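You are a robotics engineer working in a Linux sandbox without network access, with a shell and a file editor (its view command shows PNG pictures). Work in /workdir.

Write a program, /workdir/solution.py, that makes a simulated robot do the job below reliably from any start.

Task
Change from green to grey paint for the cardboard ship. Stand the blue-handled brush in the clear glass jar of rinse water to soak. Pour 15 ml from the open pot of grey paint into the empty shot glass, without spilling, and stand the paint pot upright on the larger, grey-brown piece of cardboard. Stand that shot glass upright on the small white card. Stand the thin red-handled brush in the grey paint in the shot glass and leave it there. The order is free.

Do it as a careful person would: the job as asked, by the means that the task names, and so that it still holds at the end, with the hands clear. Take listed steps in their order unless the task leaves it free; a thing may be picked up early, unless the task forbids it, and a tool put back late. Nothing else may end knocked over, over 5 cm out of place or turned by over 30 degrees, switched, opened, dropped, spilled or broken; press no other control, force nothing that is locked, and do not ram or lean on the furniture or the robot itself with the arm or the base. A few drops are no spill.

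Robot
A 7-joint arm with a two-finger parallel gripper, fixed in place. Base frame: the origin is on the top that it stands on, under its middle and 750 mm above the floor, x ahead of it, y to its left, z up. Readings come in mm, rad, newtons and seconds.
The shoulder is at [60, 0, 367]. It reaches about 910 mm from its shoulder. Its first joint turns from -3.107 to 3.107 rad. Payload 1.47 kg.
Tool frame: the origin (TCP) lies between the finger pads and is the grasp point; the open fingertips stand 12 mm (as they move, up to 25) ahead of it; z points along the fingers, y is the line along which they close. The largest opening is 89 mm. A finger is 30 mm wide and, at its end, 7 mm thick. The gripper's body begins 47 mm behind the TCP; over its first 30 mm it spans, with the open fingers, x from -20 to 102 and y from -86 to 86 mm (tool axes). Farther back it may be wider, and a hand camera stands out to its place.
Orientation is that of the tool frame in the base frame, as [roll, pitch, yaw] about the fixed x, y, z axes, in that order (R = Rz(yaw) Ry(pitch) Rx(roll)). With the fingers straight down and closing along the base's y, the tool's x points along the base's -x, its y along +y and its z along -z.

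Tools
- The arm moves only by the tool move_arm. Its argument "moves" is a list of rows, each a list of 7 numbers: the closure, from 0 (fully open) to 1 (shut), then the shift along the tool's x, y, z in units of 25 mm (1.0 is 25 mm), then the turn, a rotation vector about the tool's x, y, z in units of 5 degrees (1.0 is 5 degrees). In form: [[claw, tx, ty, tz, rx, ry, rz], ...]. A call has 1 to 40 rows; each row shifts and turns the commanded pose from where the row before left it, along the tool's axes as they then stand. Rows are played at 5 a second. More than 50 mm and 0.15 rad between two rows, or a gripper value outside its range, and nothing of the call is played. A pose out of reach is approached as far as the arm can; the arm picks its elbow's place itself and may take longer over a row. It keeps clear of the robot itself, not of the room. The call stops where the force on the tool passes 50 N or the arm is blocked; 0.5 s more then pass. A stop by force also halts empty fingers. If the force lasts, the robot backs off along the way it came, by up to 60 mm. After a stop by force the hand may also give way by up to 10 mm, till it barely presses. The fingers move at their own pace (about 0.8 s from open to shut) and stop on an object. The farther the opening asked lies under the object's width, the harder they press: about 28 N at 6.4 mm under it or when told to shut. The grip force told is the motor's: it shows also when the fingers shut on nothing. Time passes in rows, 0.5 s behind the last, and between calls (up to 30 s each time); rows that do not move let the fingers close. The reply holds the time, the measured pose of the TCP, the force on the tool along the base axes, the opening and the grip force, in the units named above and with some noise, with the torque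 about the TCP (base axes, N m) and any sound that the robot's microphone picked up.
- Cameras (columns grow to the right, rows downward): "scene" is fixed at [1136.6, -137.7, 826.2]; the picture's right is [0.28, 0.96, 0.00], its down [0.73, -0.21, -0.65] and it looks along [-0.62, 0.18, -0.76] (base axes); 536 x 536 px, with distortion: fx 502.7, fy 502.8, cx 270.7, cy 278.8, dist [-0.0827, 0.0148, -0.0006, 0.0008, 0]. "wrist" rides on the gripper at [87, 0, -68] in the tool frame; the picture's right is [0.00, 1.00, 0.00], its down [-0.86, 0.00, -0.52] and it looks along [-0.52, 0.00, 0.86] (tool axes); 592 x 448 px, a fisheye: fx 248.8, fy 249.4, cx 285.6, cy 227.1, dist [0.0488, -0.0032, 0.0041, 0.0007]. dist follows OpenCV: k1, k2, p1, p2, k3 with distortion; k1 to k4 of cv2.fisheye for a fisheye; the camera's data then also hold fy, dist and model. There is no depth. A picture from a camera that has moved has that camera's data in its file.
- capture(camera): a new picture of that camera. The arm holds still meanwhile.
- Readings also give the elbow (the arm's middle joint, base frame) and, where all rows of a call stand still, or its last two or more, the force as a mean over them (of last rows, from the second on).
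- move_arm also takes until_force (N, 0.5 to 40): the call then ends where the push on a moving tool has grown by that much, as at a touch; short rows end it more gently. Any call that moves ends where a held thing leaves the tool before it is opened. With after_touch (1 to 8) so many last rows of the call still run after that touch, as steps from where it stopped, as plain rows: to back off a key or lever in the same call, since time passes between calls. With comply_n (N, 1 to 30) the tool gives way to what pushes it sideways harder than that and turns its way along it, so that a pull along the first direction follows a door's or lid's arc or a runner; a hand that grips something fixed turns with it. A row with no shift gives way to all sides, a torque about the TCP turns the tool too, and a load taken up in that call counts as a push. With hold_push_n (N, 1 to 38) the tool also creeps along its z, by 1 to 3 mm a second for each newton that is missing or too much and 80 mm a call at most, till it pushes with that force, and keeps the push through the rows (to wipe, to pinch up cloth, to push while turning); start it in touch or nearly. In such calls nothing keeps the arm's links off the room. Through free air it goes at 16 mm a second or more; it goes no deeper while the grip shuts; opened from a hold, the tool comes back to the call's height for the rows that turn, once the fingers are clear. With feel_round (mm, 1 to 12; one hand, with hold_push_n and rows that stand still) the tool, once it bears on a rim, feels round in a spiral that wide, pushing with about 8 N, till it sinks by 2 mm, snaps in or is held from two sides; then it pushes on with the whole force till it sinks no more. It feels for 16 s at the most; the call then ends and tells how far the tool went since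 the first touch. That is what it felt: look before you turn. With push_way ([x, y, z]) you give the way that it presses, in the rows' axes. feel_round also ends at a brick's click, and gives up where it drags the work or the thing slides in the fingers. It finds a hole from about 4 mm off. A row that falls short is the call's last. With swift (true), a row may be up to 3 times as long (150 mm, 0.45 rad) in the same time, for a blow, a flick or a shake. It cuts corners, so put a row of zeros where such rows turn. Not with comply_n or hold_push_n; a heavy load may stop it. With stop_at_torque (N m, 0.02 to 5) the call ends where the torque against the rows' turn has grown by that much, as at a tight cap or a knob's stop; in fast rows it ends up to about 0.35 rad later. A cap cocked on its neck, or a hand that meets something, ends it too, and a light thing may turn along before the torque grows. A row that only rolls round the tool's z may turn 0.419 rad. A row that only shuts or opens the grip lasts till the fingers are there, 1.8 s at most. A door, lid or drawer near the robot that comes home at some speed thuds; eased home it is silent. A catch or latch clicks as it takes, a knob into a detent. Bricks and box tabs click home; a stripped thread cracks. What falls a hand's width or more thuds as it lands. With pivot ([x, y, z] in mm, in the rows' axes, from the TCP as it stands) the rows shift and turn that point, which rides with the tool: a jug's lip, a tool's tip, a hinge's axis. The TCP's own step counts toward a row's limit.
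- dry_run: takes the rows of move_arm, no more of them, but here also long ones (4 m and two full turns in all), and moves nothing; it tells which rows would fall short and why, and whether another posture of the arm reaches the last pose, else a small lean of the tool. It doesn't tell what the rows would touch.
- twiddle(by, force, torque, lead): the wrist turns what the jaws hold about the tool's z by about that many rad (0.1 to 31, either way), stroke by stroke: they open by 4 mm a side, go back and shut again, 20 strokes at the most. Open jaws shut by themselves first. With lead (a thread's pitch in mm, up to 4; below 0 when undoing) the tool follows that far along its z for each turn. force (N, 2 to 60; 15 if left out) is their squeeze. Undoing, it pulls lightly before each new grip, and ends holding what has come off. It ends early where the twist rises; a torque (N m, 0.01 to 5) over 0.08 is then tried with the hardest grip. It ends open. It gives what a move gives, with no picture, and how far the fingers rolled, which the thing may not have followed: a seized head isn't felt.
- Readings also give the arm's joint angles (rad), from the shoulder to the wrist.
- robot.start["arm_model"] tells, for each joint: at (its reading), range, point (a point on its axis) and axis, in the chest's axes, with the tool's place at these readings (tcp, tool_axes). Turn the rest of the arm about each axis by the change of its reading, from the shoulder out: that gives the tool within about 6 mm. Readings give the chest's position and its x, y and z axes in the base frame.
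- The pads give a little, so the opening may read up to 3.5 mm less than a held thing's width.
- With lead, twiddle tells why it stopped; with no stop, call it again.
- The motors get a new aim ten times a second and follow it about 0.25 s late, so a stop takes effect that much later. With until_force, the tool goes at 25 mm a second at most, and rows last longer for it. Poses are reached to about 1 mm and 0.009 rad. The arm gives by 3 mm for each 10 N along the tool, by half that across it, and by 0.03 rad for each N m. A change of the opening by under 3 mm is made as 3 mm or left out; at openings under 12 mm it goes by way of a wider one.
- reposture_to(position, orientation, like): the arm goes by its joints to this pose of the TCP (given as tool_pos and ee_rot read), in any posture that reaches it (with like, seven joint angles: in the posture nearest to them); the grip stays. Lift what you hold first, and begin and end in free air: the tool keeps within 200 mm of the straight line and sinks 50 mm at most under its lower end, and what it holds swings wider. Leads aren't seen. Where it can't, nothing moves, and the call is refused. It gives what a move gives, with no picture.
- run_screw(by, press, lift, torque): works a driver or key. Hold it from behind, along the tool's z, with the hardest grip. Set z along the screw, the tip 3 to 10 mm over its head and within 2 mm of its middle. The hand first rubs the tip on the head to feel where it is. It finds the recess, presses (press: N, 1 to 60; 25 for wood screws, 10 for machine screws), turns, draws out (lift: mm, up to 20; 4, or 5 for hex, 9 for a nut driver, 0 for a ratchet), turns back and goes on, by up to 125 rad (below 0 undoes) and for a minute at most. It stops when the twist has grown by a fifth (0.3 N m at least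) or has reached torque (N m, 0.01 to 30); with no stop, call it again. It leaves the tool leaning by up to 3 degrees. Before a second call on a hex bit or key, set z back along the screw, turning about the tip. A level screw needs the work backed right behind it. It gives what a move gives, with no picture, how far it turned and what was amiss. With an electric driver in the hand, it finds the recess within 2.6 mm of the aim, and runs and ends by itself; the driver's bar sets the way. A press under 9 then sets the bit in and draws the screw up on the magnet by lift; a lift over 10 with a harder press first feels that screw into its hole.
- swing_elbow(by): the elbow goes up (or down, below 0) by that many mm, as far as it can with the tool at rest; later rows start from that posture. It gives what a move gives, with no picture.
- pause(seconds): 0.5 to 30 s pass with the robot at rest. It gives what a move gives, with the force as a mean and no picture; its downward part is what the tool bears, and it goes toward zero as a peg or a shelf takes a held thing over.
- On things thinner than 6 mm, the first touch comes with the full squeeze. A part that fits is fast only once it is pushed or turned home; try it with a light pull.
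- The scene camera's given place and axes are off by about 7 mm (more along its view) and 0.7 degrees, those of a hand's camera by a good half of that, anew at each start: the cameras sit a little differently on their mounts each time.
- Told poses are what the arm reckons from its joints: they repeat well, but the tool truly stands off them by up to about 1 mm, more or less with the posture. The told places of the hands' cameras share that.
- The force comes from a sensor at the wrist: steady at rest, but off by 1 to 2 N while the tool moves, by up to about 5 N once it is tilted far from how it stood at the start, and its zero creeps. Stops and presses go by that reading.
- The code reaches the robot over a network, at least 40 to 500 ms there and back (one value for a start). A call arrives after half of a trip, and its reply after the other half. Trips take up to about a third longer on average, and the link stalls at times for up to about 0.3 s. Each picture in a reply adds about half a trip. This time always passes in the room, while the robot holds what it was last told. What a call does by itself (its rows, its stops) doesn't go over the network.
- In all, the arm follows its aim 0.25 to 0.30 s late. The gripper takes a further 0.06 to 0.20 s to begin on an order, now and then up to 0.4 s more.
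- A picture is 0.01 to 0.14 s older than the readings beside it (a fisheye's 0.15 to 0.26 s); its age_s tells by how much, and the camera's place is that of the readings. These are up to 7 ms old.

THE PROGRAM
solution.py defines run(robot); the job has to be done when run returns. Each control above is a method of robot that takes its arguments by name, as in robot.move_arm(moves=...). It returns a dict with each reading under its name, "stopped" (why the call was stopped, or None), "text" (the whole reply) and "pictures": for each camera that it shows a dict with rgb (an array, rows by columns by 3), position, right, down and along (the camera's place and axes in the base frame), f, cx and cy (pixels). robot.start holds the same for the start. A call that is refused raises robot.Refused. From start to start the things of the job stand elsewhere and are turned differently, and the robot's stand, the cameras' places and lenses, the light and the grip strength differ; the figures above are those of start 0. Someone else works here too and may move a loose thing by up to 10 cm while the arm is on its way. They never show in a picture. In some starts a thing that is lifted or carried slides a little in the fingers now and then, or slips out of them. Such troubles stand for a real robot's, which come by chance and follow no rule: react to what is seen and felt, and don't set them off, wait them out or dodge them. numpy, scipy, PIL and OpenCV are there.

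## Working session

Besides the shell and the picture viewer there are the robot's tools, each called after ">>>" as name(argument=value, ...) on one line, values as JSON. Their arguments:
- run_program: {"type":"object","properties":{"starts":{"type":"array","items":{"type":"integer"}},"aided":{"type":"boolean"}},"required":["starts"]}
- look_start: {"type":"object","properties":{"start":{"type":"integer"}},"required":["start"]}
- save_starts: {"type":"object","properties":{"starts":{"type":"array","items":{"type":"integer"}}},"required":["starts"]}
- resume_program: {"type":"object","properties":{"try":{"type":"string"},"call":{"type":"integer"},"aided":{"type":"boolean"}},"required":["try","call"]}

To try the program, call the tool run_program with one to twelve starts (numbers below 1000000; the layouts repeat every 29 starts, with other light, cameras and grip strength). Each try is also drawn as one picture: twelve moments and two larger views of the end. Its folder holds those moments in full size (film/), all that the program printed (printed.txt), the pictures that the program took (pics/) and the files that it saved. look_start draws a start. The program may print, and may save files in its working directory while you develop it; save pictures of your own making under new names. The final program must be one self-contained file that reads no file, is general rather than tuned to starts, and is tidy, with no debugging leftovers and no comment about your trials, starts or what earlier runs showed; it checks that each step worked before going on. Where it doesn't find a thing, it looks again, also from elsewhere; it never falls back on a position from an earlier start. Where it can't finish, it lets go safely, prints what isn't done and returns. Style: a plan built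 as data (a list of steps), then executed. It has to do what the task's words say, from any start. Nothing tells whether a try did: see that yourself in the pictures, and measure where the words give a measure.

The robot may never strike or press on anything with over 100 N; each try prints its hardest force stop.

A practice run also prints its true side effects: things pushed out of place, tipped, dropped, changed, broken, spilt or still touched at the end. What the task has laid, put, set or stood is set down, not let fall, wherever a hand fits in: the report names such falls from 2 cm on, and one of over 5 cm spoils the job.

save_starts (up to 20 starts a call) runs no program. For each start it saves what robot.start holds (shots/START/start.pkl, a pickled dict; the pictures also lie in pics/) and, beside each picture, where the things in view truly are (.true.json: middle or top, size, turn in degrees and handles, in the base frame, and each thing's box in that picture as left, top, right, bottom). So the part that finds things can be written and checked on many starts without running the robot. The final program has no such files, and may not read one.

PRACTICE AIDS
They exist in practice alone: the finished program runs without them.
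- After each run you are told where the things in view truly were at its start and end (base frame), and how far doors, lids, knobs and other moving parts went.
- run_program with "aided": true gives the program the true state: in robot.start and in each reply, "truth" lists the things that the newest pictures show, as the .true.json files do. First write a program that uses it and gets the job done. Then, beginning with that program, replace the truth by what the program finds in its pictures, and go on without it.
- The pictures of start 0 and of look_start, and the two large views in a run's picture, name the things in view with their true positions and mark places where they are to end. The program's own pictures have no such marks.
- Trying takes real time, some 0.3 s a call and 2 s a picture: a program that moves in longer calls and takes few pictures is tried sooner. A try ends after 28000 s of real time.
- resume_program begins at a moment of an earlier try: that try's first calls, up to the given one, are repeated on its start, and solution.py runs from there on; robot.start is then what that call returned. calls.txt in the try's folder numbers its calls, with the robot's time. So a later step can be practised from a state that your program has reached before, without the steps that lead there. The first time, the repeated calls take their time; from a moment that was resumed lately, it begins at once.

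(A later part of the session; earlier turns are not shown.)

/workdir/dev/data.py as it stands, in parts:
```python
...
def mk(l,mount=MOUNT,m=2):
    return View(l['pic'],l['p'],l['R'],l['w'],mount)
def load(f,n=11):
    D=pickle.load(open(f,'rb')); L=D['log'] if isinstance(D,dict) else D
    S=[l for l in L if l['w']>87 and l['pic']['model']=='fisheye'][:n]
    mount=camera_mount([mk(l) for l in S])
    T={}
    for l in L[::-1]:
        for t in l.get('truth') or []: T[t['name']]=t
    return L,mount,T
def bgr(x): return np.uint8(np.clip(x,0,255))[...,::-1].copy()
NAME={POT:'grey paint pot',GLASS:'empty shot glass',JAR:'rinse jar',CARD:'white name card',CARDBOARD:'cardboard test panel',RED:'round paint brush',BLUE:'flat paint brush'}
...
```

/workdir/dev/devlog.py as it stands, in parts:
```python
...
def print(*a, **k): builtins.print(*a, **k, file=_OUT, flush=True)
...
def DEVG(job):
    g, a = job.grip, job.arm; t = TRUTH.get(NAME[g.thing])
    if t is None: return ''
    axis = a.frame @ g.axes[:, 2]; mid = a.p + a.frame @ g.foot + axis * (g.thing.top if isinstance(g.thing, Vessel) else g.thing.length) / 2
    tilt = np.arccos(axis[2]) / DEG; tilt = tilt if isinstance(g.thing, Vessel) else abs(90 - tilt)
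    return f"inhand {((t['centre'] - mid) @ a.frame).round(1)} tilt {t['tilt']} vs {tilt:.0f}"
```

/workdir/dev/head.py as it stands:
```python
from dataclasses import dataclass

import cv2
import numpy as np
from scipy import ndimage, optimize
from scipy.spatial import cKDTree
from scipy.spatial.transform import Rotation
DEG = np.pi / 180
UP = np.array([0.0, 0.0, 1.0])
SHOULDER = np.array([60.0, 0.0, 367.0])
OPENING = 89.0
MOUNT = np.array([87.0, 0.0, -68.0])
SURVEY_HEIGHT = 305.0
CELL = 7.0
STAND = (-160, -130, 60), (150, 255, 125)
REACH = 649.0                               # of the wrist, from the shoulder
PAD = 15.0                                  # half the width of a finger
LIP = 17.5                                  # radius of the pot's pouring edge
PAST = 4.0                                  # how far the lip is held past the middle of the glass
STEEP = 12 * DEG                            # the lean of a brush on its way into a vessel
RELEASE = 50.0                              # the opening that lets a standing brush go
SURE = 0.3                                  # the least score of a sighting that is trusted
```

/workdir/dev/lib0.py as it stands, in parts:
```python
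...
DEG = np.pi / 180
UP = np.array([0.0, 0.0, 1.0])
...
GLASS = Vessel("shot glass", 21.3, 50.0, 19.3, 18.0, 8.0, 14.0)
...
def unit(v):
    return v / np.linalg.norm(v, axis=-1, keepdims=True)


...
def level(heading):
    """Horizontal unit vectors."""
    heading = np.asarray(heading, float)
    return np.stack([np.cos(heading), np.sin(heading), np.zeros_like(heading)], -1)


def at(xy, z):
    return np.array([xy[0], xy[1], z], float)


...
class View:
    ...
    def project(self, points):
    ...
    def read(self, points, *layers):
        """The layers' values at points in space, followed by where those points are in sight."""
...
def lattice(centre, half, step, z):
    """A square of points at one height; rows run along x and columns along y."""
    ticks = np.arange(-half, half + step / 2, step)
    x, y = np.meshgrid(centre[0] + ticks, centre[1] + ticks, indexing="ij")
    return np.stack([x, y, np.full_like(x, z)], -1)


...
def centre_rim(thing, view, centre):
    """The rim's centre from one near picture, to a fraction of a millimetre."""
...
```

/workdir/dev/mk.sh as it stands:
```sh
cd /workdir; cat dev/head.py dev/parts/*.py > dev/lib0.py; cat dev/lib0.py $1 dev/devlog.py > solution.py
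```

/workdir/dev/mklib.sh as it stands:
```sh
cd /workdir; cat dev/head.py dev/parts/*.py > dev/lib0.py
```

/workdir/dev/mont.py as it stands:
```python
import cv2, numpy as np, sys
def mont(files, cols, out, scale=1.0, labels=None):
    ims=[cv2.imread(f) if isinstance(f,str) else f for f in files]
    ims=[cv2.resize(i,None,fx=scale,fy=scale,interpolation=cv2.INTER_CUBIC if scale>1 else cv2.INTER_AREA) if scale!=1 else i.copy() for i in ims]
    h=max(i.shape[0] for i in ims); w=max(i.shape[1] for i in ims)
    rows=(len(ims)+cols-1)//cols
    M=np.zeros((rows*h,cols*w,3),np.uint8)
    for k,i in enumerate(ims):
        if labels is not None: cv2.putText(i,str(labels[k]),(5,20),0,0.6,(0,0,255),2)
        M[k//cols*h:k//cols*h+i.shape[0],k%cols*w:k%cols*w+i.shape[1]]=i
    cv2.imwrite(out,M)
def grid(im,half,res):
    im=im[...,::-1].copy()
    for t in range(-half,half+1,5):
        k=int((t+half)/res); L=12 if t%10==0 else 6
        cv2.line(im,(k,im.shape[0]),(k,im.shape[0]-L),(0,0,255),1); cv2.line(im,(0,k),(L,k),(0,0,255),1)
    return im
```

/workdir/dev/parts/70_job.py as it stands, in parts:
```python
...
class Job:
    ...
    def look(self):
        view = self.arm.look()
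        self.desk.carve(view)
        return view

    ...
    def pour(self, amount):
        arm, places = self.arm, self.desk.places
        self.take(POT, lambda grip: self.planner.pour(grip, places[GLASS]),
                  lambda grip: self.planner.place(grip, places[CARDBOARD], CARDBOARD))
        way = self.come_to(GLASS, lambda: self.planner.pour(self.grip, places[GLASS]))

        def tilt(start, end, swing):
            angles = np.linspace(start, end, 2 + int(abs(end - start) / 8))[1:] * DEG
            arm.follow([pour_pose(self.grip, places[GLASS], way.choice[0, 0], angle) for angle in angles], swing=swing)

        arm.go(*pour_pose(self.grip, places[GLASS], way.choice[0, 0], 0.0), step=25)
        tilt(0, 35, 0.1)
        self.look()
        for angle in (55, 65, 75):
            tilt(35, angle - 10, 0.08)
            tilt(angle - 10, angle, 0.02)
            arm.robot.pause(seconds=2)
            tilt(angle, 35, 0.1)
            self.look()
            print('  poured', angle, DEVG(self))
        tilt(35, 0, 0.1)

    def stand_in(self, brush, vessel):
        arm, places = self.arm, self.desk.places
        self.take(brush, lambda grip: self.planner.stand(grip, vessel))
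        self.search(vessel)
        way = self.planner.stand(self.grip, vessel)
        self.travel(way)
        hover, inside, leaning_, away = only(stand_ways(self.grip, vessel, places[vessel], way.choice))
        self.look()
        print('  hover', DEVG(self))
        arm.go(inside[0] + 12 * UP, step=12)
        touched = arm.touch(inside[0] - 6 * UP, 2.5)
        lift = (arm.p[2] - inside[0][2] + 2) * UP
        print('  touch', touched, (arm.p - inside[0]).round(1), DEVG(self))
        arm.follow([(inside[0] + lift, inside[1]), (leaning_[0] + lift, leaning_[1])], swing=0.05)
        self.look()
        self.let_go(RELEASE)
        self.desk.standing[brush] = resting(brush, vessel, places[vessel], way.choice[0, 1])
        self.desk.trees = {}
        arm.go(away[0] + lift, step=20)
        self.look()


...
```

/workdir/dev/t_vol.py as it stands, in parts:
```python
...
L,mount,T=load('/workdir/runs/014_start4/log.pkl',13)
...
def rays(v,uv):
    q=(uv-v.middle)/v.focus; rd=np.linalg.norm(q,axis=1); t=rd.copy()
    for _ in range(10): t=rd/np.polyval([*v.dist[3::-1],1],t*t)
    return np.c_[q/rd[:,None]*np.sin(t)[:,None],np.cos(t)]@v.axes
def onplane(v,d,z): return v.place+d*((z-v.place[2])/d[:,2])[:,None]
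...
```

View /workdir/view/a.png

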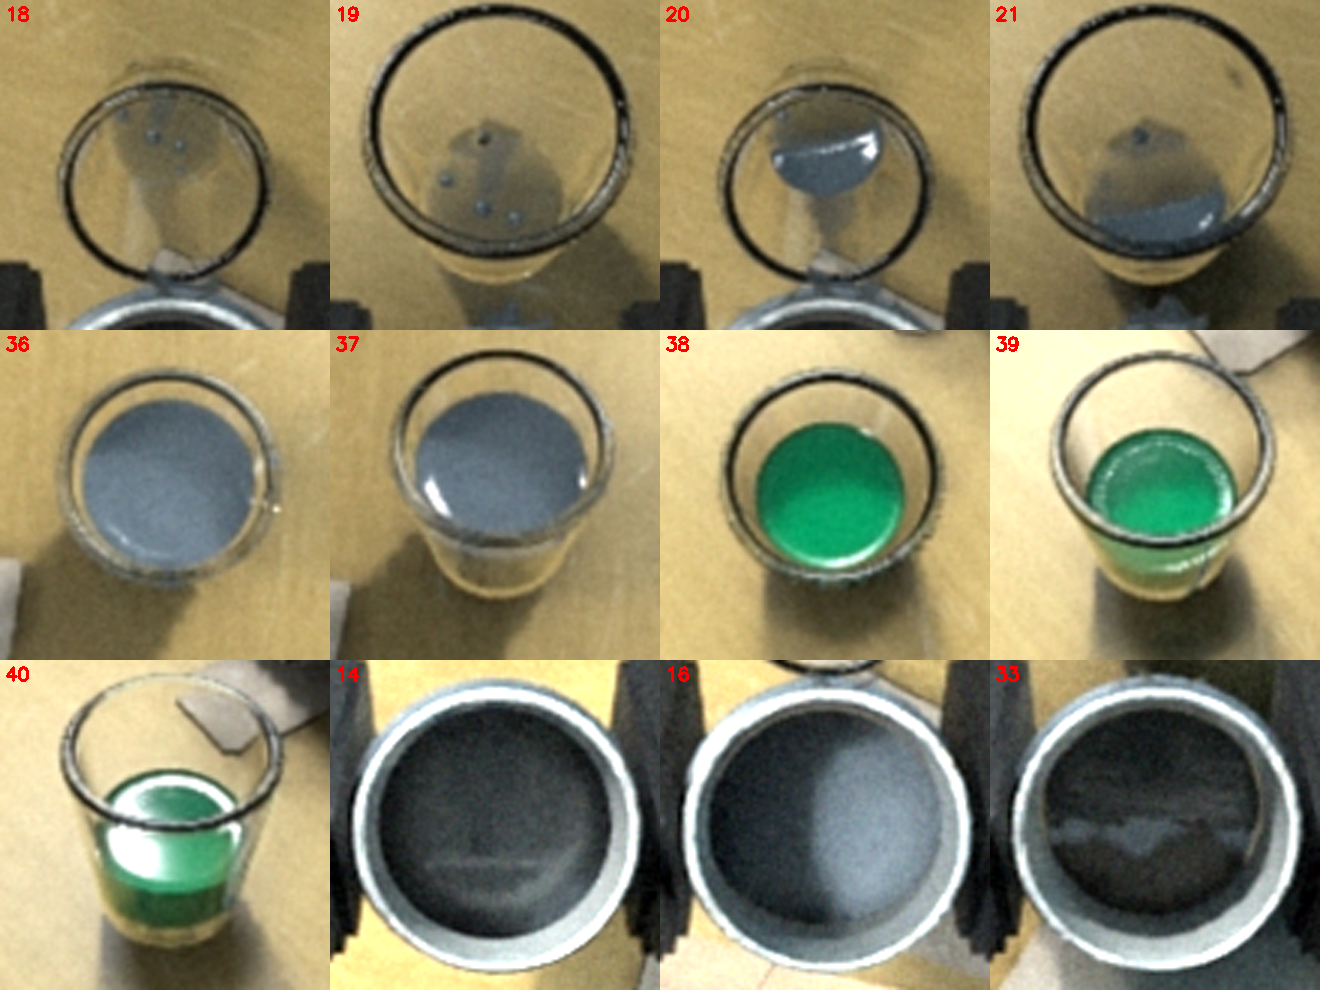

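```bash
cd /workdir/dev; cat > t_vol3.py <<'E'
from data import *
exec(open('t_vol.py').read().split('def discedge')[0].split('\n',1)[1])
# drops
def uv_of(i,xy):
    v=mk(L[i],mount); uv=v.project([G+32*UP])[0].round()
    return v,np.array(xy,float)/3+uv-55-1/3
v0,a=uv_of(18,[(153,137),(179,145),(122,116)]); v1,b=uv_of(19,[(483-330,208),(515-330,218),(447-330,180)])
c0,c1=centre_rim(GLASS,v0,G),centre_rim(GLASS,v1,G)
for d0,d1 in zip(rays(v0,a),rays(v1,b)):
    zs=np.arange(0,30,0.1); e=[np.linalg.norm((onplane(v0,d0[None],z)-c0-onplane(v1,d1[None],z)+c1)) for z in zs]; z=zs[np.argmin(e)]
    print('drop',z,min(e),onplane(v0,d0[None],z)-c0)
GG=np.array([724.,-129,0]); print([t for t in T.values() if 'green' in t['name'] or 'glass' in t['name']])
ims=[]
for i in (38,39,40):
    v=mk(L[i],mount); c=centre_rim(GLASS,v,GG); print(i,c,v.place-c)
    # rectify on vertical plane through axis facing the camera
    f=unit(at(c-v.place,0)); s=np.cross(f,UP)
    uv=v.project([c+25*UP])[0].round().astype(int); h=50; k=6
    im=cv2.resize(bgr(v.rgb[uv[1]-h:uv[1]+h,uv[0]-h:uv[0]+h]*1.2),None,fx=k,fy=k,interpolation=cv2.INTER_CUBIC)
    def draw(r,z,col):
        for p in ((v.project(c+z*UP+r*A)-(uv-h)+0.5)*k).astype(int): cv2.circle(im,tuple(map(int,p)),1,col,-1)
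    draw(21.2,50,(0,0,255)); draw(18.5,50,(0,0,255)); draw(float(sys.argv[1]),float(sys.argv[2]),(255,0,255)); draw(float(sys.argv[3]),0,(255,0,0))
    ims.append(im)
mont(ims,3,'/workdir/view/a.png',1)
E
python t_vol3.py 16.2 25 16
```

```text
drop 8.9 0.38081875377199476 [[1.47 2.72 8.9 ]]
drop 8.9 0.3036294699456248 [[-5.26  2.22  8.9 ]]
drop 9.9 0.23296891870884215 [[10.56  0.3   9.9 ]]
[{'name': 'empty shot glass', 'centre': [554.0, 19.0, 25.0], 'size': [43.0, 42.0, 50.0], 'yaw': -28.0, 'tilt': 0, 'foot_top_z': [0.0, 50.0]}, {'name': 'shot glass of paint', 'centre': [724.0, -129.0, 25.0], 'size': [43.0, 42.0, 50.0], 'yaw': 180.0, 'tilt': 0, 'foot_top_z': [0.0, 50.0]}, {'name': 'green paint bottle cap', 'centre': [215.0, -410.0, 100.0], 'size': [24.0, 24.0, 13.0], 'yaw': 180.0, 'tilt': 0, 'foot_top_z': [94.0, 107.0]}, {'name': 'green paint bottle', 'centre': [215.0, -410.0, 52.0], 'size': [40.0, 40.0, 103.0], 'yaw': 180.0, 'tilt': 0, 'foot_top_z': [0.0, 103.0]}]
38 [ 723.85 -130.      0.  ] [-19.28  19.98 206.56]
39 [ 722.75 -128.9     0.  ] [-54.3   47.24 193.23]
40 [ 722.6  -128.45    0.  ] [-85.32  73.71 167.5 ]
```

View /workdir/view/a.png

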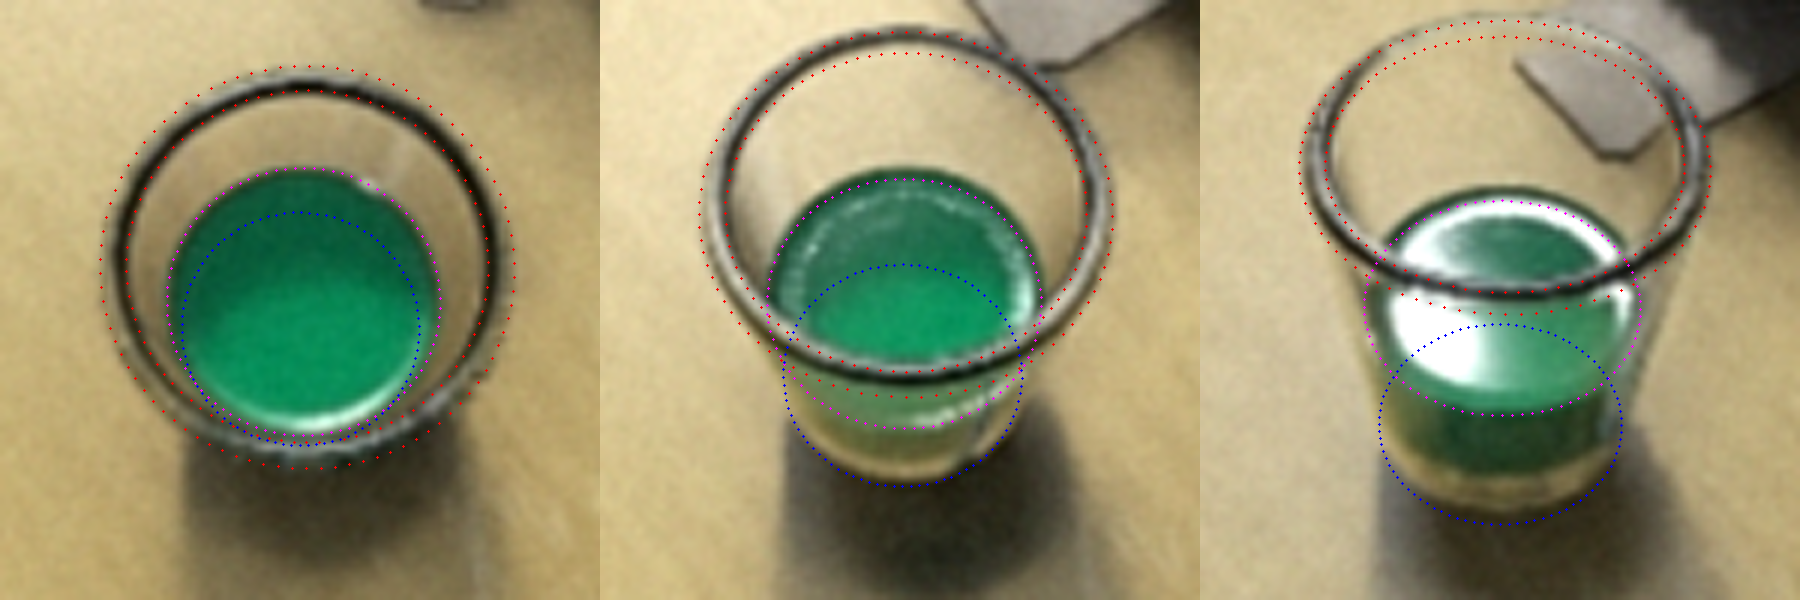

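```bash
cd /workdir/dev; cat > parts/35_level.py <<'E'
# ---------------------------------------------------------------- the paint in the glass

def bore(z):
    """The inner radius of the glass at a height."""
    return np.interp(z, (GLASS.floor, GLASS.top), (GLASS.floor_radius, GLASS.mouth))


def millilitres(z):
    low, high = GLASS.floor_radius, bore(z)
    return np.pi / 3000 * (z - GLASS.floor) * (low * low + low * high + high * high)


def paint_level(view, centre):
    """The height at which a disc as wide as the glass best fits the grey seen through its mouth, and how well."""
    heights = np.arange(GLASS.floor + 2, GLASS.top - 3, 0.25)
    shifts = lattice((0, 0), 0.6, 0.3, 0).reshape(-1, 1, 1, 3)
    around = level(np.arange(0, 360, 5) * DEG)
    edge = centre + shifts + heights[:, None, None] * UP + (bore(heights) - 0.3)[:, None, None] * around
    sight = view.place - edge
    through = edge + sight * ((centre[2] + GLASS.top - edge[..., 2]) / sight[..., 2])[..., None] - centre
    grey = (view.rgb[..., 2] - view.rgb[..., 0]) / (cv2.blur(view.rgb.mean(2), (9, 9)) + 10)
    (inner, _), (outer, seen) = (view.read(edge + d * around, cv2.GaussianBlur(grey, (0, 0), 0.6)) for d in (-0.7, 0.7))
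    seen &= np.hypot(through[..., 0], through[..., 1]) < GLASS.mouth - 2
    score = ((inner - outer) * seen).sum(-1) / np.maximum(seen.sum(-1), 20) * (1 - 0.25 * (shifts[..., 0, :] ** 2).sum(-1))
    best = np.unravel_index(np.argmax(score), score.shape)
    return heights[best[1]], score[best], shifts[best[0]].ravel()


E
sed -i 's/^GLASS = Vessel.*/GLASS = Vessel("shot glass", 21.3, 50.0, 19.3, 18.6, 8.0, 14.25)/' parts/05_things.py; sh mklib.sh
cat > t_vol4.py <<'E'
from data import *
L,mount,T=load('/workdir/runs/014_start4/log.pkl',13)
G=at(T['empty shot glass']['centre'],0)
for k in (0,1):
  c0=centre_rim(GLASS,mk(L[16+k],mount),G); print(c0-G)
  for i in range(16+k,34,2):
    v=mk(L[i],mount); t=time.time(); z,s,sh=paint_level(v,c0); print(i,z,round(millilitres(z),1),round(s,2),sh,paint_level(v,centre_rim(GLASS,v,G))[0],round(time.time()-t,2))
L,mount,T=load('/workdir/runs/013_start4/log.pkl',13)
c0=centre_rim(GLASS,mk(L[16],mount),G); print(c0-G)
for i in range(16,20):
    v=mk(L[i],mount); z,s,sh=paint_level(v,c0); print(i,z,round(millilitres(z),1),round(s,2),sh)
D=pickle.load(open('/workdir/runs/013_start4/log.pkl','rb'))
print([(t['name'],t['clock'],len(t['truth'] or [])) for t in D['trace'][60:90]])
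E
python t_vol4.py
```

```text
[ 0.4  -0.85  0.  ]
16 10.75 1.8 0.03 [0.  0.3 0. ] 10.75 0.3
18 11.25 2.1 0.04 [ 0.  -0.3  0. ] 11.5 0.28
20 14.0 4.0 0.24 [0. 0. 0.] 13.75 0.39
22 15.75 5.2 0.3 [0. 0. 0.] 16.0 0.41
24 20.75 8.9 0.3 [0. 0. 0.] 20.5 0.44
26 26.25 13.3 0.32 [0. 0. 0.] 26.5 0.42
28 30.25 16.6 0.31 [0. 0. 0.] 30.5 0.42
30 34.0 19.9 0.32 [0. 0. 0.] 34.25 0.38
32 38.5 24.1 0.32 [0. 0. 0.] 39.75 0.41
[-0.15 -0.95  0.  ]
17 10.0 1.3 0.05 [0.3 0.  0. ] 10.0 0.43
19 10.0 1.3 0.07 [0.3 0.  0. ] 10.0 0.42
21 10.0 1.3 0.12 [0.3 0.3 0. ] 10.0 0.33
23 16.5 5.8 0.33 [0.3 0.  0. ] 16.75 0.26
25 21.75 9.7 0.32 [0.3 0.  0. ] 21.75 0.34
27 26.5 13.5 0.37 [0. 0. 0.] 26.75 0.31
29 31.5 17.7 0.36 [0.3 0.  0. ] 31.0 0.31
31 34.75 20.6 0.36 [0.3 0.  0. ] 34.5 0.38
33 39.25 24.8 0.35 [0.3 0.3 0. ] 39.25 0.34
[ 0.7 -1.   0. ]
16 11.0 2.0 0.04 [-0.3  0.   0. ]
17 10.5 1.6 0.04 [-0.3  0.3  0. ]
18 14.25 4.2 0.3 [0. 0. 0.]
19 24.0 11.4 0.31 [0. 0. 0.]
[('move_arm', 127.7, 11), ('reposture_to', 130.2, 11), ('reposture_to', 132.1, 7), ('reposture_to', 133.8, 7), ('capture', None, 7), ('move_arm', 138.5, 10), ('move_arm', 141.2, 10), ('move_arm', 142.6, 10), ('move_arm', 144.3, 8), ('capture', None, 8), ('move_arm', 145.8, 8), ('reposture_to', 155.9, 8), ('reposture_to', 157.5, 9), ('reposture_to', 159.1, 11), ('reposture_to', 160.8, 11), ('reposture_to', 162.2, 13), ('capture', None, 13), ('move_arm', 164.0, 11), ('move_arm', 165.3, 11), ('move_arm', 167.5, 11), ('move_arm', 169.2, 11), ('capture', None, 11), ('reposture_to', 172.1, 11), ('reposture_to', 174.0, 11), ('reposture_to', 175.7, 11), ('capture', None, 11), ('move_arm', 181.1, 11), ('move_arm', 183.8, 11), ('move_arm', 185.3, 11), ('move_arm', 187.2, 11)]
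```

```bash
cd /workdir/dev; python - <<'E'
import re
s=open('parts/35_level.py').read()
s=s.replace('''    return heights[best[1]], score[best], shifts[best[0]].ravel()''','''    return heights[best[1]], score[best]''')
open('parts/35_level.py','w').write(s)
s=open('parts/70_job.py').read()
a=s.index("        tilt(0, 35, 0.1)\n        self.look()"); b=s.index("    def stand_in(")
s=s[:a]+'''        tilt(0, 35, 0.1)
        centre = centre_rim(GLASS, self.look(), places[GLASS].centre)
        print('  rim', (centre - places[GLASS].centre).round(1))
        poured, angle = 0.0, 45.0
        while poured < amount - 0.7 and angle < 100:
            missing = amount - poured
            angle += min(10, min(missing, 0.6 * missing + 1.2) / np.interp(angle, (58, 72, 86), (1.0, 0.78, 0.5)))
            tilt(35, angle - 10, 0.08)
            tilt(angle - 10, angle, 0.02)
            arm.robot.pause(seconds=3)
            tilt(angle, 35, 0.1)
            z, score = paint_level(self.look(), centre)
            poured = millilitres(z) if score > 0.13 else 0.0
            print('  poured', round(angle, 1), round(poured, 1), round(score, 2), DEVG(self))
        tilt(35, 0, 0.1)

'''+s[b:]
open('parts/70_job.py','w').write(s)
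E
sh mk.sh
cat > t_trace.py <<'E'
from data import *
def events(f):
    D=pickle.load(open(f,'rb')); last={}; print('==',f.split('/')[-2])
    held=None; rel=None; names=set(NAME.values())
    for t in D['trace']:
        if t['tool_pos'] is None: continue
        p=np.array(t['tool_pos']); R=Rotation.from_euler('xyz',t['ee_rot']).as_matrix(); w=t['gripper_width']
        if t['stopped'] and 'as was asked' not in t['stopped']: print('   stop',t['n'],t['clock'],t['stopped'][:110])
        seen={x['name']:x for x in t['truth'] or []}
        near=[(np.linalg.norm(np.array(x['centre'])-p),k) for k,x in seen.items() if k in names and 'card' not in k and ((40<w<46 and 'brush' not in k and np.linalg.norm(np.array(x['centre'])-p)<50) or (2<w<12 and 'brush' in k and np.linalg.norm(np.array(x['centre'])-p)<100))]
        h=min(near)[1] if near else (held if held not in seen and (40<w<46 or 2<w<12) else None)
        if h!=held: rel=None
        for k,x in seen.items():
            c=np.array(x['centre'])
            if k==h:
                r=(c-p)@R
                if rel is not None and np.linalg.norm(r-rel)>2.2: print('   slide',t['n'],t['clock'],t['name'],k,rel.round(1),'->',r.round(1),'w',w,'z',p[2],'tilt',x['tilt'])
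                if rel is None or np.linalg.norm(r-rel)>2.2: rel=r
            elif k in last and np.linalg.norm(c-last[k][0])>4 and not (k==held and t['name']=='move_arm' and np.linalg.norm(c-last[k][0])<25):
                print('   moved',t['n'],t['clock'],t['name'],k,last[k][0],last[k][1],'->',c,x.get('yaw'),'tilt',x['tilt'],'d',np.linalg.norm(c-last[k][0]).round(),'tcp',last[k][3].round(),np.linalg.norm(last[k][3]-last[k][0]).round(),'->',p.round(),np.linalg.norm(p-last[k][0]).round(),'last seen',last[k][2],'w',w)
            last[k]=(c,x.get('yaw'),t['n'],p)
        held=h
for r in sys.argv[1:]:
    for f in sorted(glob.glob(f'/workdir/runs/{r}*/log.pkl')): events(f)
E
python t_trace.py 013 014 009 008
```

```text
== 013_start4
== 014_start4
== 009_start0
== 009_start10
== 009_start13
== 009_start14
== 009_start15
== 009_start2
== 009_start4
== 009_start5
== 009_start6
== 009_start7
== 009_start8
== 008_start1Traceback (most recent call last):
  File "/workdir/dev/t_trace.py", line 24, in <module>
    for f in sorted(glob.glob(f'/workdir/runs/{r}*/log.pkl')): events(f)
                                                               ~~~~~~^^^
  File "/workdir/dev/t_trace.py", line 5, in events
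    for t in D['trace']:
             ~^^^^^^^^^
KeyError: 'trace'
```

>>> run_program(starts=[0,1,2,3,5,6], aided=true)

```text
start 0: the program ran to its end; ended at 416 s after 178 calls; force stops 0; side effects: none; picture: runs/015_start0/film.png
truly, at the start (base frame, mm): flat paint brush middle [537.0, -110.0, 4.0], turned -7.0 degrees; rinse jar middle [394.0, -187.0, 43.0], turned -66.0 degrees; grey paint pot middle [658.0, 93.0, 25.0], turned -133.0 degrees; empty shot glass middle [757.0, 101.0, 25.0], turned 102.0 degrees; cardboard test panel middle [279.0, 21.0, 1.0], turned 117.0 degrees; white name card middle [888.0, 70.0, 1.0], turned 97.0 degrees; round paint brush middle [470.0, 14.0, 3.0], turned -108.0 degrees
truly, at the end (base frame, mm): flat paint brush middle [411.0, -221.0, 113.0], turned 118.0 degrees; rinse jar middle [394.0, -187.0, 43.0], turned -66.0 degrees; grey paint pot middle [279.0, 21.0, 27.0], turned -6.0 degrees; empty shot glass middle [887.0, 68.0, 26.0], turned 17.0 degrees; cardboard test panel middle [279.0, 21.0, 1.0], turned 117.0 degrees; white name card middle [888.0, 70.0, 1.0], turned 97.0 degrees; round paint brush middle [472.0, 13.0, 3.0], turned -108.0 degrees; shot glass of paint middle [724.0, -129.0, 25.0], turned 180.0 degrees; gun turret middle [768.0, -233.0, 99.0], turned to 45.0 degrees (shut 0.0, open 70.0); red flag middle [662.0, -234.0, 188.0], turned 174.0 degrees; cardboard ship middle [684.0, -235.0, 93.0], turned 174.0 degrees
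truly, parts that move: dryer switch slides from 0 (shut) to 22 (open) mm: -0 at the start, -0 to -0 on the way, -0 at the end; gun turret turns from 0 (shut) to 70 (open) degrees: 45 at the start, 45 to 45 on the way, 45 at the end
cpu 107 calls 178 pics 43

start 1: the program ran to its end; ended at 357 s after 152 calls; force stops 0; side effects: none; picture: runs/015_start1/film.png
truly, at the start (base frame, mm): flat paint brush middle [492.0, 337.0, 4.0], turned 38.0 degrees; rinse jar middle [560.0, -18.0, 43.0], turned -1.0 degrees; grey paint pot middle [342.0, 287.0, 25.0], turned 153.0 degrees; empty shot glass middle [432.0, 377.0, 25.0], turned -167.0 degrees; cardboard test panel middle [192.0, 314.0, 1.0], turned -76.0 degrees; white name card middle [636.0, 586.0, 1.0], turned -125.0 degrees; round paint brush middle [291.0, 124.0, 3.0], turned 100.0 degrees; green paint bottle cap middle [477.0, -102.0, 100.0], turned -135.0 degrees; green paint bottle middle [477.0, -102.0, 52.0], turned -135.0 degrees; red paint pot cap middle [279.0, -18.0, 48.0], turned -135.0 degrees; brush pot middle [499.0, -251.0, 63.0], turned -135.0 degrees; grey paint pot cap middle [368.0, -85.0, 6.0], turned -135.0 degrees; red paint pot middle [279.0, -18.0, 25.0], turned -135.0 degrees; hair dryer mains plug middle [494.0, -409.0, 130.0], turned -135.0 degrees; sponge middle [707.0, 0.0, 16.0]
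truly, at the end (base frame, mm): flat paint brush middle [597.0, -20.0, 112.0], turned 175.0 degrees; rinse jar middle [560.0, -18.0, 43.0], turned -1.0 degrees; grey paint pot middle [192.0, 314.0, 27.0], turned -131.0 degrees; empty shot glass middle [638.0, 589.0, 26.0], turned 151.0 degrees; cardboard test panel middle [192.0, 314.0, 1.0], turned -76.0 degrees; white name card middle [636.0, 586.0, 1.0], turned -125.0 degrees; round paint brush middle [290.0, 124.0, 3.0], turned 99.0 degrees; shot glass of paint middle [638.0, 456.0, 25.0], turned -135.0 degrees; gun turret middle [742.0, 414.0, 99.0], turned to 45.0 degrees (shut 0.0, open 70.0); red flag middle [669.0, 338.0, 188.0], turned -140.0 degrees; cardboard ship middle [685.0, 353.0, 93.0], turned -140.0 degrees
truly, parts that move: dryer switch slides from 0 (shut) to 22 (open) mm: -0 at the start, -0 to -0 on the way, -0 at the end; glue gun switch slides from 0 (shut) to 12 (open) mm: 0 at the start, 0 to 0 on the way, 0 at the end; hot glue stick in the gun slides from 0 (shut) to 46 (open) mm: 0 at the start, 0 to 0 on the way, 0 at the end; glue gun trigger slides from 0 (shut) to 11 (open) mm: -0 at the start, -0 to -0 on the way, -0 at the end; gun turret turns from 0 (shut) to 70 (open) degrees: 45 at the start, 45 to 45 on the way, 45 at the end
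cpu 98 calls 151 pics 39

start 2: the program ran to its end; ended at 245 s after 119 calls; force stops 0; side effects: spare glass is still touched; picture: runs/015_start2/film.png
truly, at the start (base frame, mm): flat paint brush middle [528.0, 373.0, 4.0], turned 38.0 degrees; rinse jar middle [585.0, 130.0, 43.0], turned 167.0 degrees; grey paint pot middle [342.0, 373.0, 25.0], turned 177.0 degrees; empty shot glass middle [442.0, 561.0, 25.0], turned -65.0 degrees; cardboard test panel middle [258.0, 251.0, 1.0], turned -26.0 degrees; white name card middle [492.0, 683.0, 1.0], turned 94.0 degrees; round paint brush middle [433.0, 226.0, 3.0], turned 136.0 degrees; red paint pot cap middle [315.0, 18.0, 48.0], turned -135.0 degrees; red paint pot middle [315.0, 18.0, 25.0], turned -135.0 degrees
truly, at the end (base frame, mm): flat paint brush middle [528.0, 373.0, 4.0], turned 38.0 degrees; rinse jar middle [585.0, 130.0, 43.0], turned 167.0 degrees; grey paint pot middle [259.0, 249.0, 27.0], turned 177.0 degrees; empty shot glass middle [496.0, 684.0, 28.0], turned -79.0 degrees; cardboard test panel middle [258.0, 251.0, 1.0], turned -26.0 degrees; white name card middle [492.0, 683.0, 1.0], turned 94.0 degrees; round paint brush middle [433.0, 226.0, 3.0], turned 136.0 degrees; shot glass of paint middle [674.0, 491.0, 25.0], turned -135.0 degrees; gun turret middle [778.0, 450.0, 99.0], turned to 45.0 degrees (shut 0.0, open 70.0); cardboard ship middle [720.0, 389.0, 93.0], turned -140.0 degrees; red flag middle [705.0, 374.0, 188.0], turned -140.0 degrees
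truly, parts that move: dryer switch slides from 0 (shut) to 22 (open) mm: -0 at the start, -0 to -0 on the way, -0 at the end; glue gun switch slides from 0 (shut) to 12 (open) mm: 0 at the start, 0 to 0 on the way, 0 at the end; hot glue stick in the gun slides from 0 (shut) to 46 (open) mm: 0 at the start, 0 to 0 on the way, 0 at the end; glue gun trigger slides from 0 (shut) to 11 (open) mm: -0 at the start, -0 to -0 on the way, -0 at the end; gun turret turns from 0 (shut) to 70 (open) degrees: 45 at the start, 45 to 45 on the way, 45 at the end
EXC Trouble('the arm stopped short (out of reach)') ['stand_on:1191', 'set_down:1180', 'follow:572']
cpu 96 calls 119 pics 31

start 3: the program ran to its end; ended at 351 s after 163 calls; force stops 0; side effects: none; picture: runs/015_start3/film.png
truly, at the start (base frame, mm): flat paint brush middle [571.0, 433.0, 4.0], turned 46.0 degrees; rinse jar middle [555.0, 216.0, 43.0], turned 96.0 degrees; grey paint pot middle [289.0, 371.0, 25.0], turned -10.0 degrees; empty shot glass middle [523.0, 648.0, 25.0], turned -90.0 degrees; cardboard test panel middle [144.0, 299.0, 1.0], turned 152.0 degrees; white name card middle [442.0, 582.0, 1.0], turned 100.0 degrees; round paint brush middle [497.0, 140.0, 3.0], turned 142.0 degrees
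truly, at the end (base frame, mm): flat paint brush middle [582.0, 242.0, 112.0], turned -132.0 degrees; rinse jar middle [555.0, 216.0, 43.0], turned 96.0 degrees; grey paint pot middle [146.0, 301.0, 27.0], turned -89.0 degrees; empty shot glass middle [444.0, 584.0, 26.0], turned -73.0 degrees; cardboard test panel middle [144.0, 299.0, 1.0], turned 152.0 degrees; white name card middle [442.0, 582.0, 1.0], turned 100.0 degrees; round paint brush middle [558.0, 632.0, 3.0], turned -120.0 degrees; red flag middle [740.0, 409.0, 188.0], turned -141.0 degrees; shot glass of paint middle [709.0, 526.0, 25.0], turned -135.0 degrees; cardboard ship middle [756.0, 424.0, 93.0], turned -141.0 degrees; gun turret middle [813.0, 485.0, 99.0], turned to 45.0 degrees (shut 0.0, open 70.0)
truly, parts that move: dryer switch slides from 0 (shut) to 22 (open) mm: -0 at the start, -0 to -0 on the way, -0 at the end; hot glue stick in the gun slides from 0 (shut) to 46 (open) mm: 0 at the start, 0 to 0 on the way, 0 at the end; glue gun trigger slides from 0 (shut) to 11 (open) mm: -0 at the start, -0 to -0 on the way, -0 at the end; glue gun switch slides from 0 (shut) to 12 (open) mm: 0 at the start, 0 to 0 on the way, 0 at the end; gun turret turns from 0 (shut) to 70 (open) degrees: 45 at the start, 45 to 45 on the way, 45 at the end
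EXC Trouble('the arm was stopped (the held thing left the tool; the commanded pose is now the measured one)') ['stand_in:1231', 'travel:1121', 'travel:603']
cpu 105 calls 162 pics 39

start 5: the program ran to its end; ended at 324 s after 176 calls; force stops 0; side effects: none; picture: runs/015_start5/film.png
truly, at the start (base frame, mm): flat paint brush middle [498.0, 408.0, 4.0], turned -137.0 degrees; rinse jar middle [488.0, 144.0, 43.0], turned -84.0 degrees; grey paint pot middle [419.0, 518.0, 25.0], turned -58.0 degrees; empty shot glass middle [484.0, 581.0, 25.0], turned -28.0 degrees; cardboard test panel middle [206.0, 291.0, 1.0], turned -152.0 degrees; white name card middle [561.0, 632.0, 1.0], turned -83.0 degrees; round paint brush middle [279.0, 150.0, 3.0], turned -102.0 degrees
truly, at the end (base frame, mm): rinse jar middle [488.0, 144.0, 43.0], turned -84.0 degrees; grey paint pot middle [205.0, 290.0, 27.0], turned 78.0 degrees; empty shot glass middle [562.0, 633.0, 26.0], turned -49.0 degrees; cardboard test panel middle [206.0, 291.0, 1.0], turned -152.0 degrees; white name card middle [561.0, 632.0, 1.0], turned -83.0 degrees; round paint brush middle [587.0, 666.0, 88.0], turned -127.0 degrees; shot glass of paint middle [638.0, 456.0, 25.0], turned -135.0 degrees; gun turret middle [742.0, 414.0, 99.0], turned to 45.0 degrees (shut 0.0, open 70.0); red flag middle [669.0, 338.0, 188.0], turned -140.0 degrees; cardboard ship middle [685.0, 353.0, 93.0], turned -140.0 degrees
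truly, parts that move: dryer switch slides from 0 (shut) to 22 (open) mm: -0 at the start, -0 to -0 on the way, -0 at the end; glue gun switch slides from 0 (shut) to 12 (open) mm: 0 at the start, 0 to 0 on the way, 0 at the end; hot glue stick in the gun slides from 0 (shut) to 46 (open) mm: 0 at the start, 0 to 0 on the way, 0 at the end; glue gun trigger slides from 0 (shut) to 11 (open) mm: -0 at the start, -0 to -0 on the way, -0 at the end; gun turret turns from 0 (shut) to 70 (open) degrees: 45 at the start, 45 to 45 on the way, 45 at the end
cpu 102 calls 176 pics 43

start 6: the program ran to its end; ended at 296 s after 164 calls; force stops 0; side effects: none; picture: runs/015_start6/film.png
truly, at the start (base frame, mm): flat paint brush middle [530.0, 274.0, 4.0], turned -35.0 degrees; rinse jar middle [465.0, 113.0, 43.0], turned 28.0 degrees; grey paint pot middle [334.0, 494.0, 25.0], turned 174.0 degrees; empty shot glass middle [570.0, 545.0, 25.0], turned 78.0 degrees; cardboard test panel middle [206.0, 340.0, 1.0], turned 144.0 degrees; white name card middle [441.0, 600.0, 1.0], turned -46.0 degrees; round paint brush middle [287.0, 187.0, 3.0], turned -115.0 degrees; red paint pot cap middle [350.0, 53.0, 48.0], turned -135.0 degrees; red paint pot middle [350.0, 53.0, 25.0], turned -135.0 degrees; red flag middle [740.0, 409.0, 188.0], turned -140.0 degrees
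truly, at the end (base frame, mm): flat paint brush middle [498.0, 131.0, 112.0], turned -157.0 degrees; rinse jar middle [465.0, 113.0, 43.0], turned 28.0 degrees; grey paint pot middle [206.0, 341.0, 27.0], turned -78.0 degrees; empty shot glass middle [437.0, 601.0, 26.0], turned 69.0 degrees; cardboard test panel middle [206.0, 340.0, 1.0], turned 144.0 degrees; white name card middle [441.0, 600.0, 1.0], turned -46.0 degrees; round paint brush middle [456.0, 636.0, 88.0], turned -120.0 degrees; shot glass of paint middle [709.0, 527.0, 25.0], turned -135.0 degrees; red flag middle [740.0, 409.0, 188.0], turned -140.0 degrees; cardboard ship middle [756.0, 424.0, 93.0], turned -140.0 degrees; gun turret middle [813.0, 485.0, 99.0], turned to 45.0 degrees (shut 0.0, open 70.0)
truly, parts that move: dryer switch slides from 0 (shut) to 22 (open) mm: -0 at the start, -0 to -0 on the way, -0 at the end; hot glue stick in the gun slides from 0 (shut) to 46 (open) mm: 0 at the start, 0 to 0 on the way, 0 at the end; glue gun switch slides from 0 (shut) to 12 (open) mm: 0 at the start, 0 to 0 on the way, 0 at the end; glue gun trigger slides from 0 (shut) to 11 (open) mm: -0 at the start, -0 to -0 on the way, -0 at the end; gun turret turns from 0 (shut) to 70 (open) degrees: 45 at the start, 45 to 45 on the way, 45 at the end
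cpu 109 calls 164 pics 43
```

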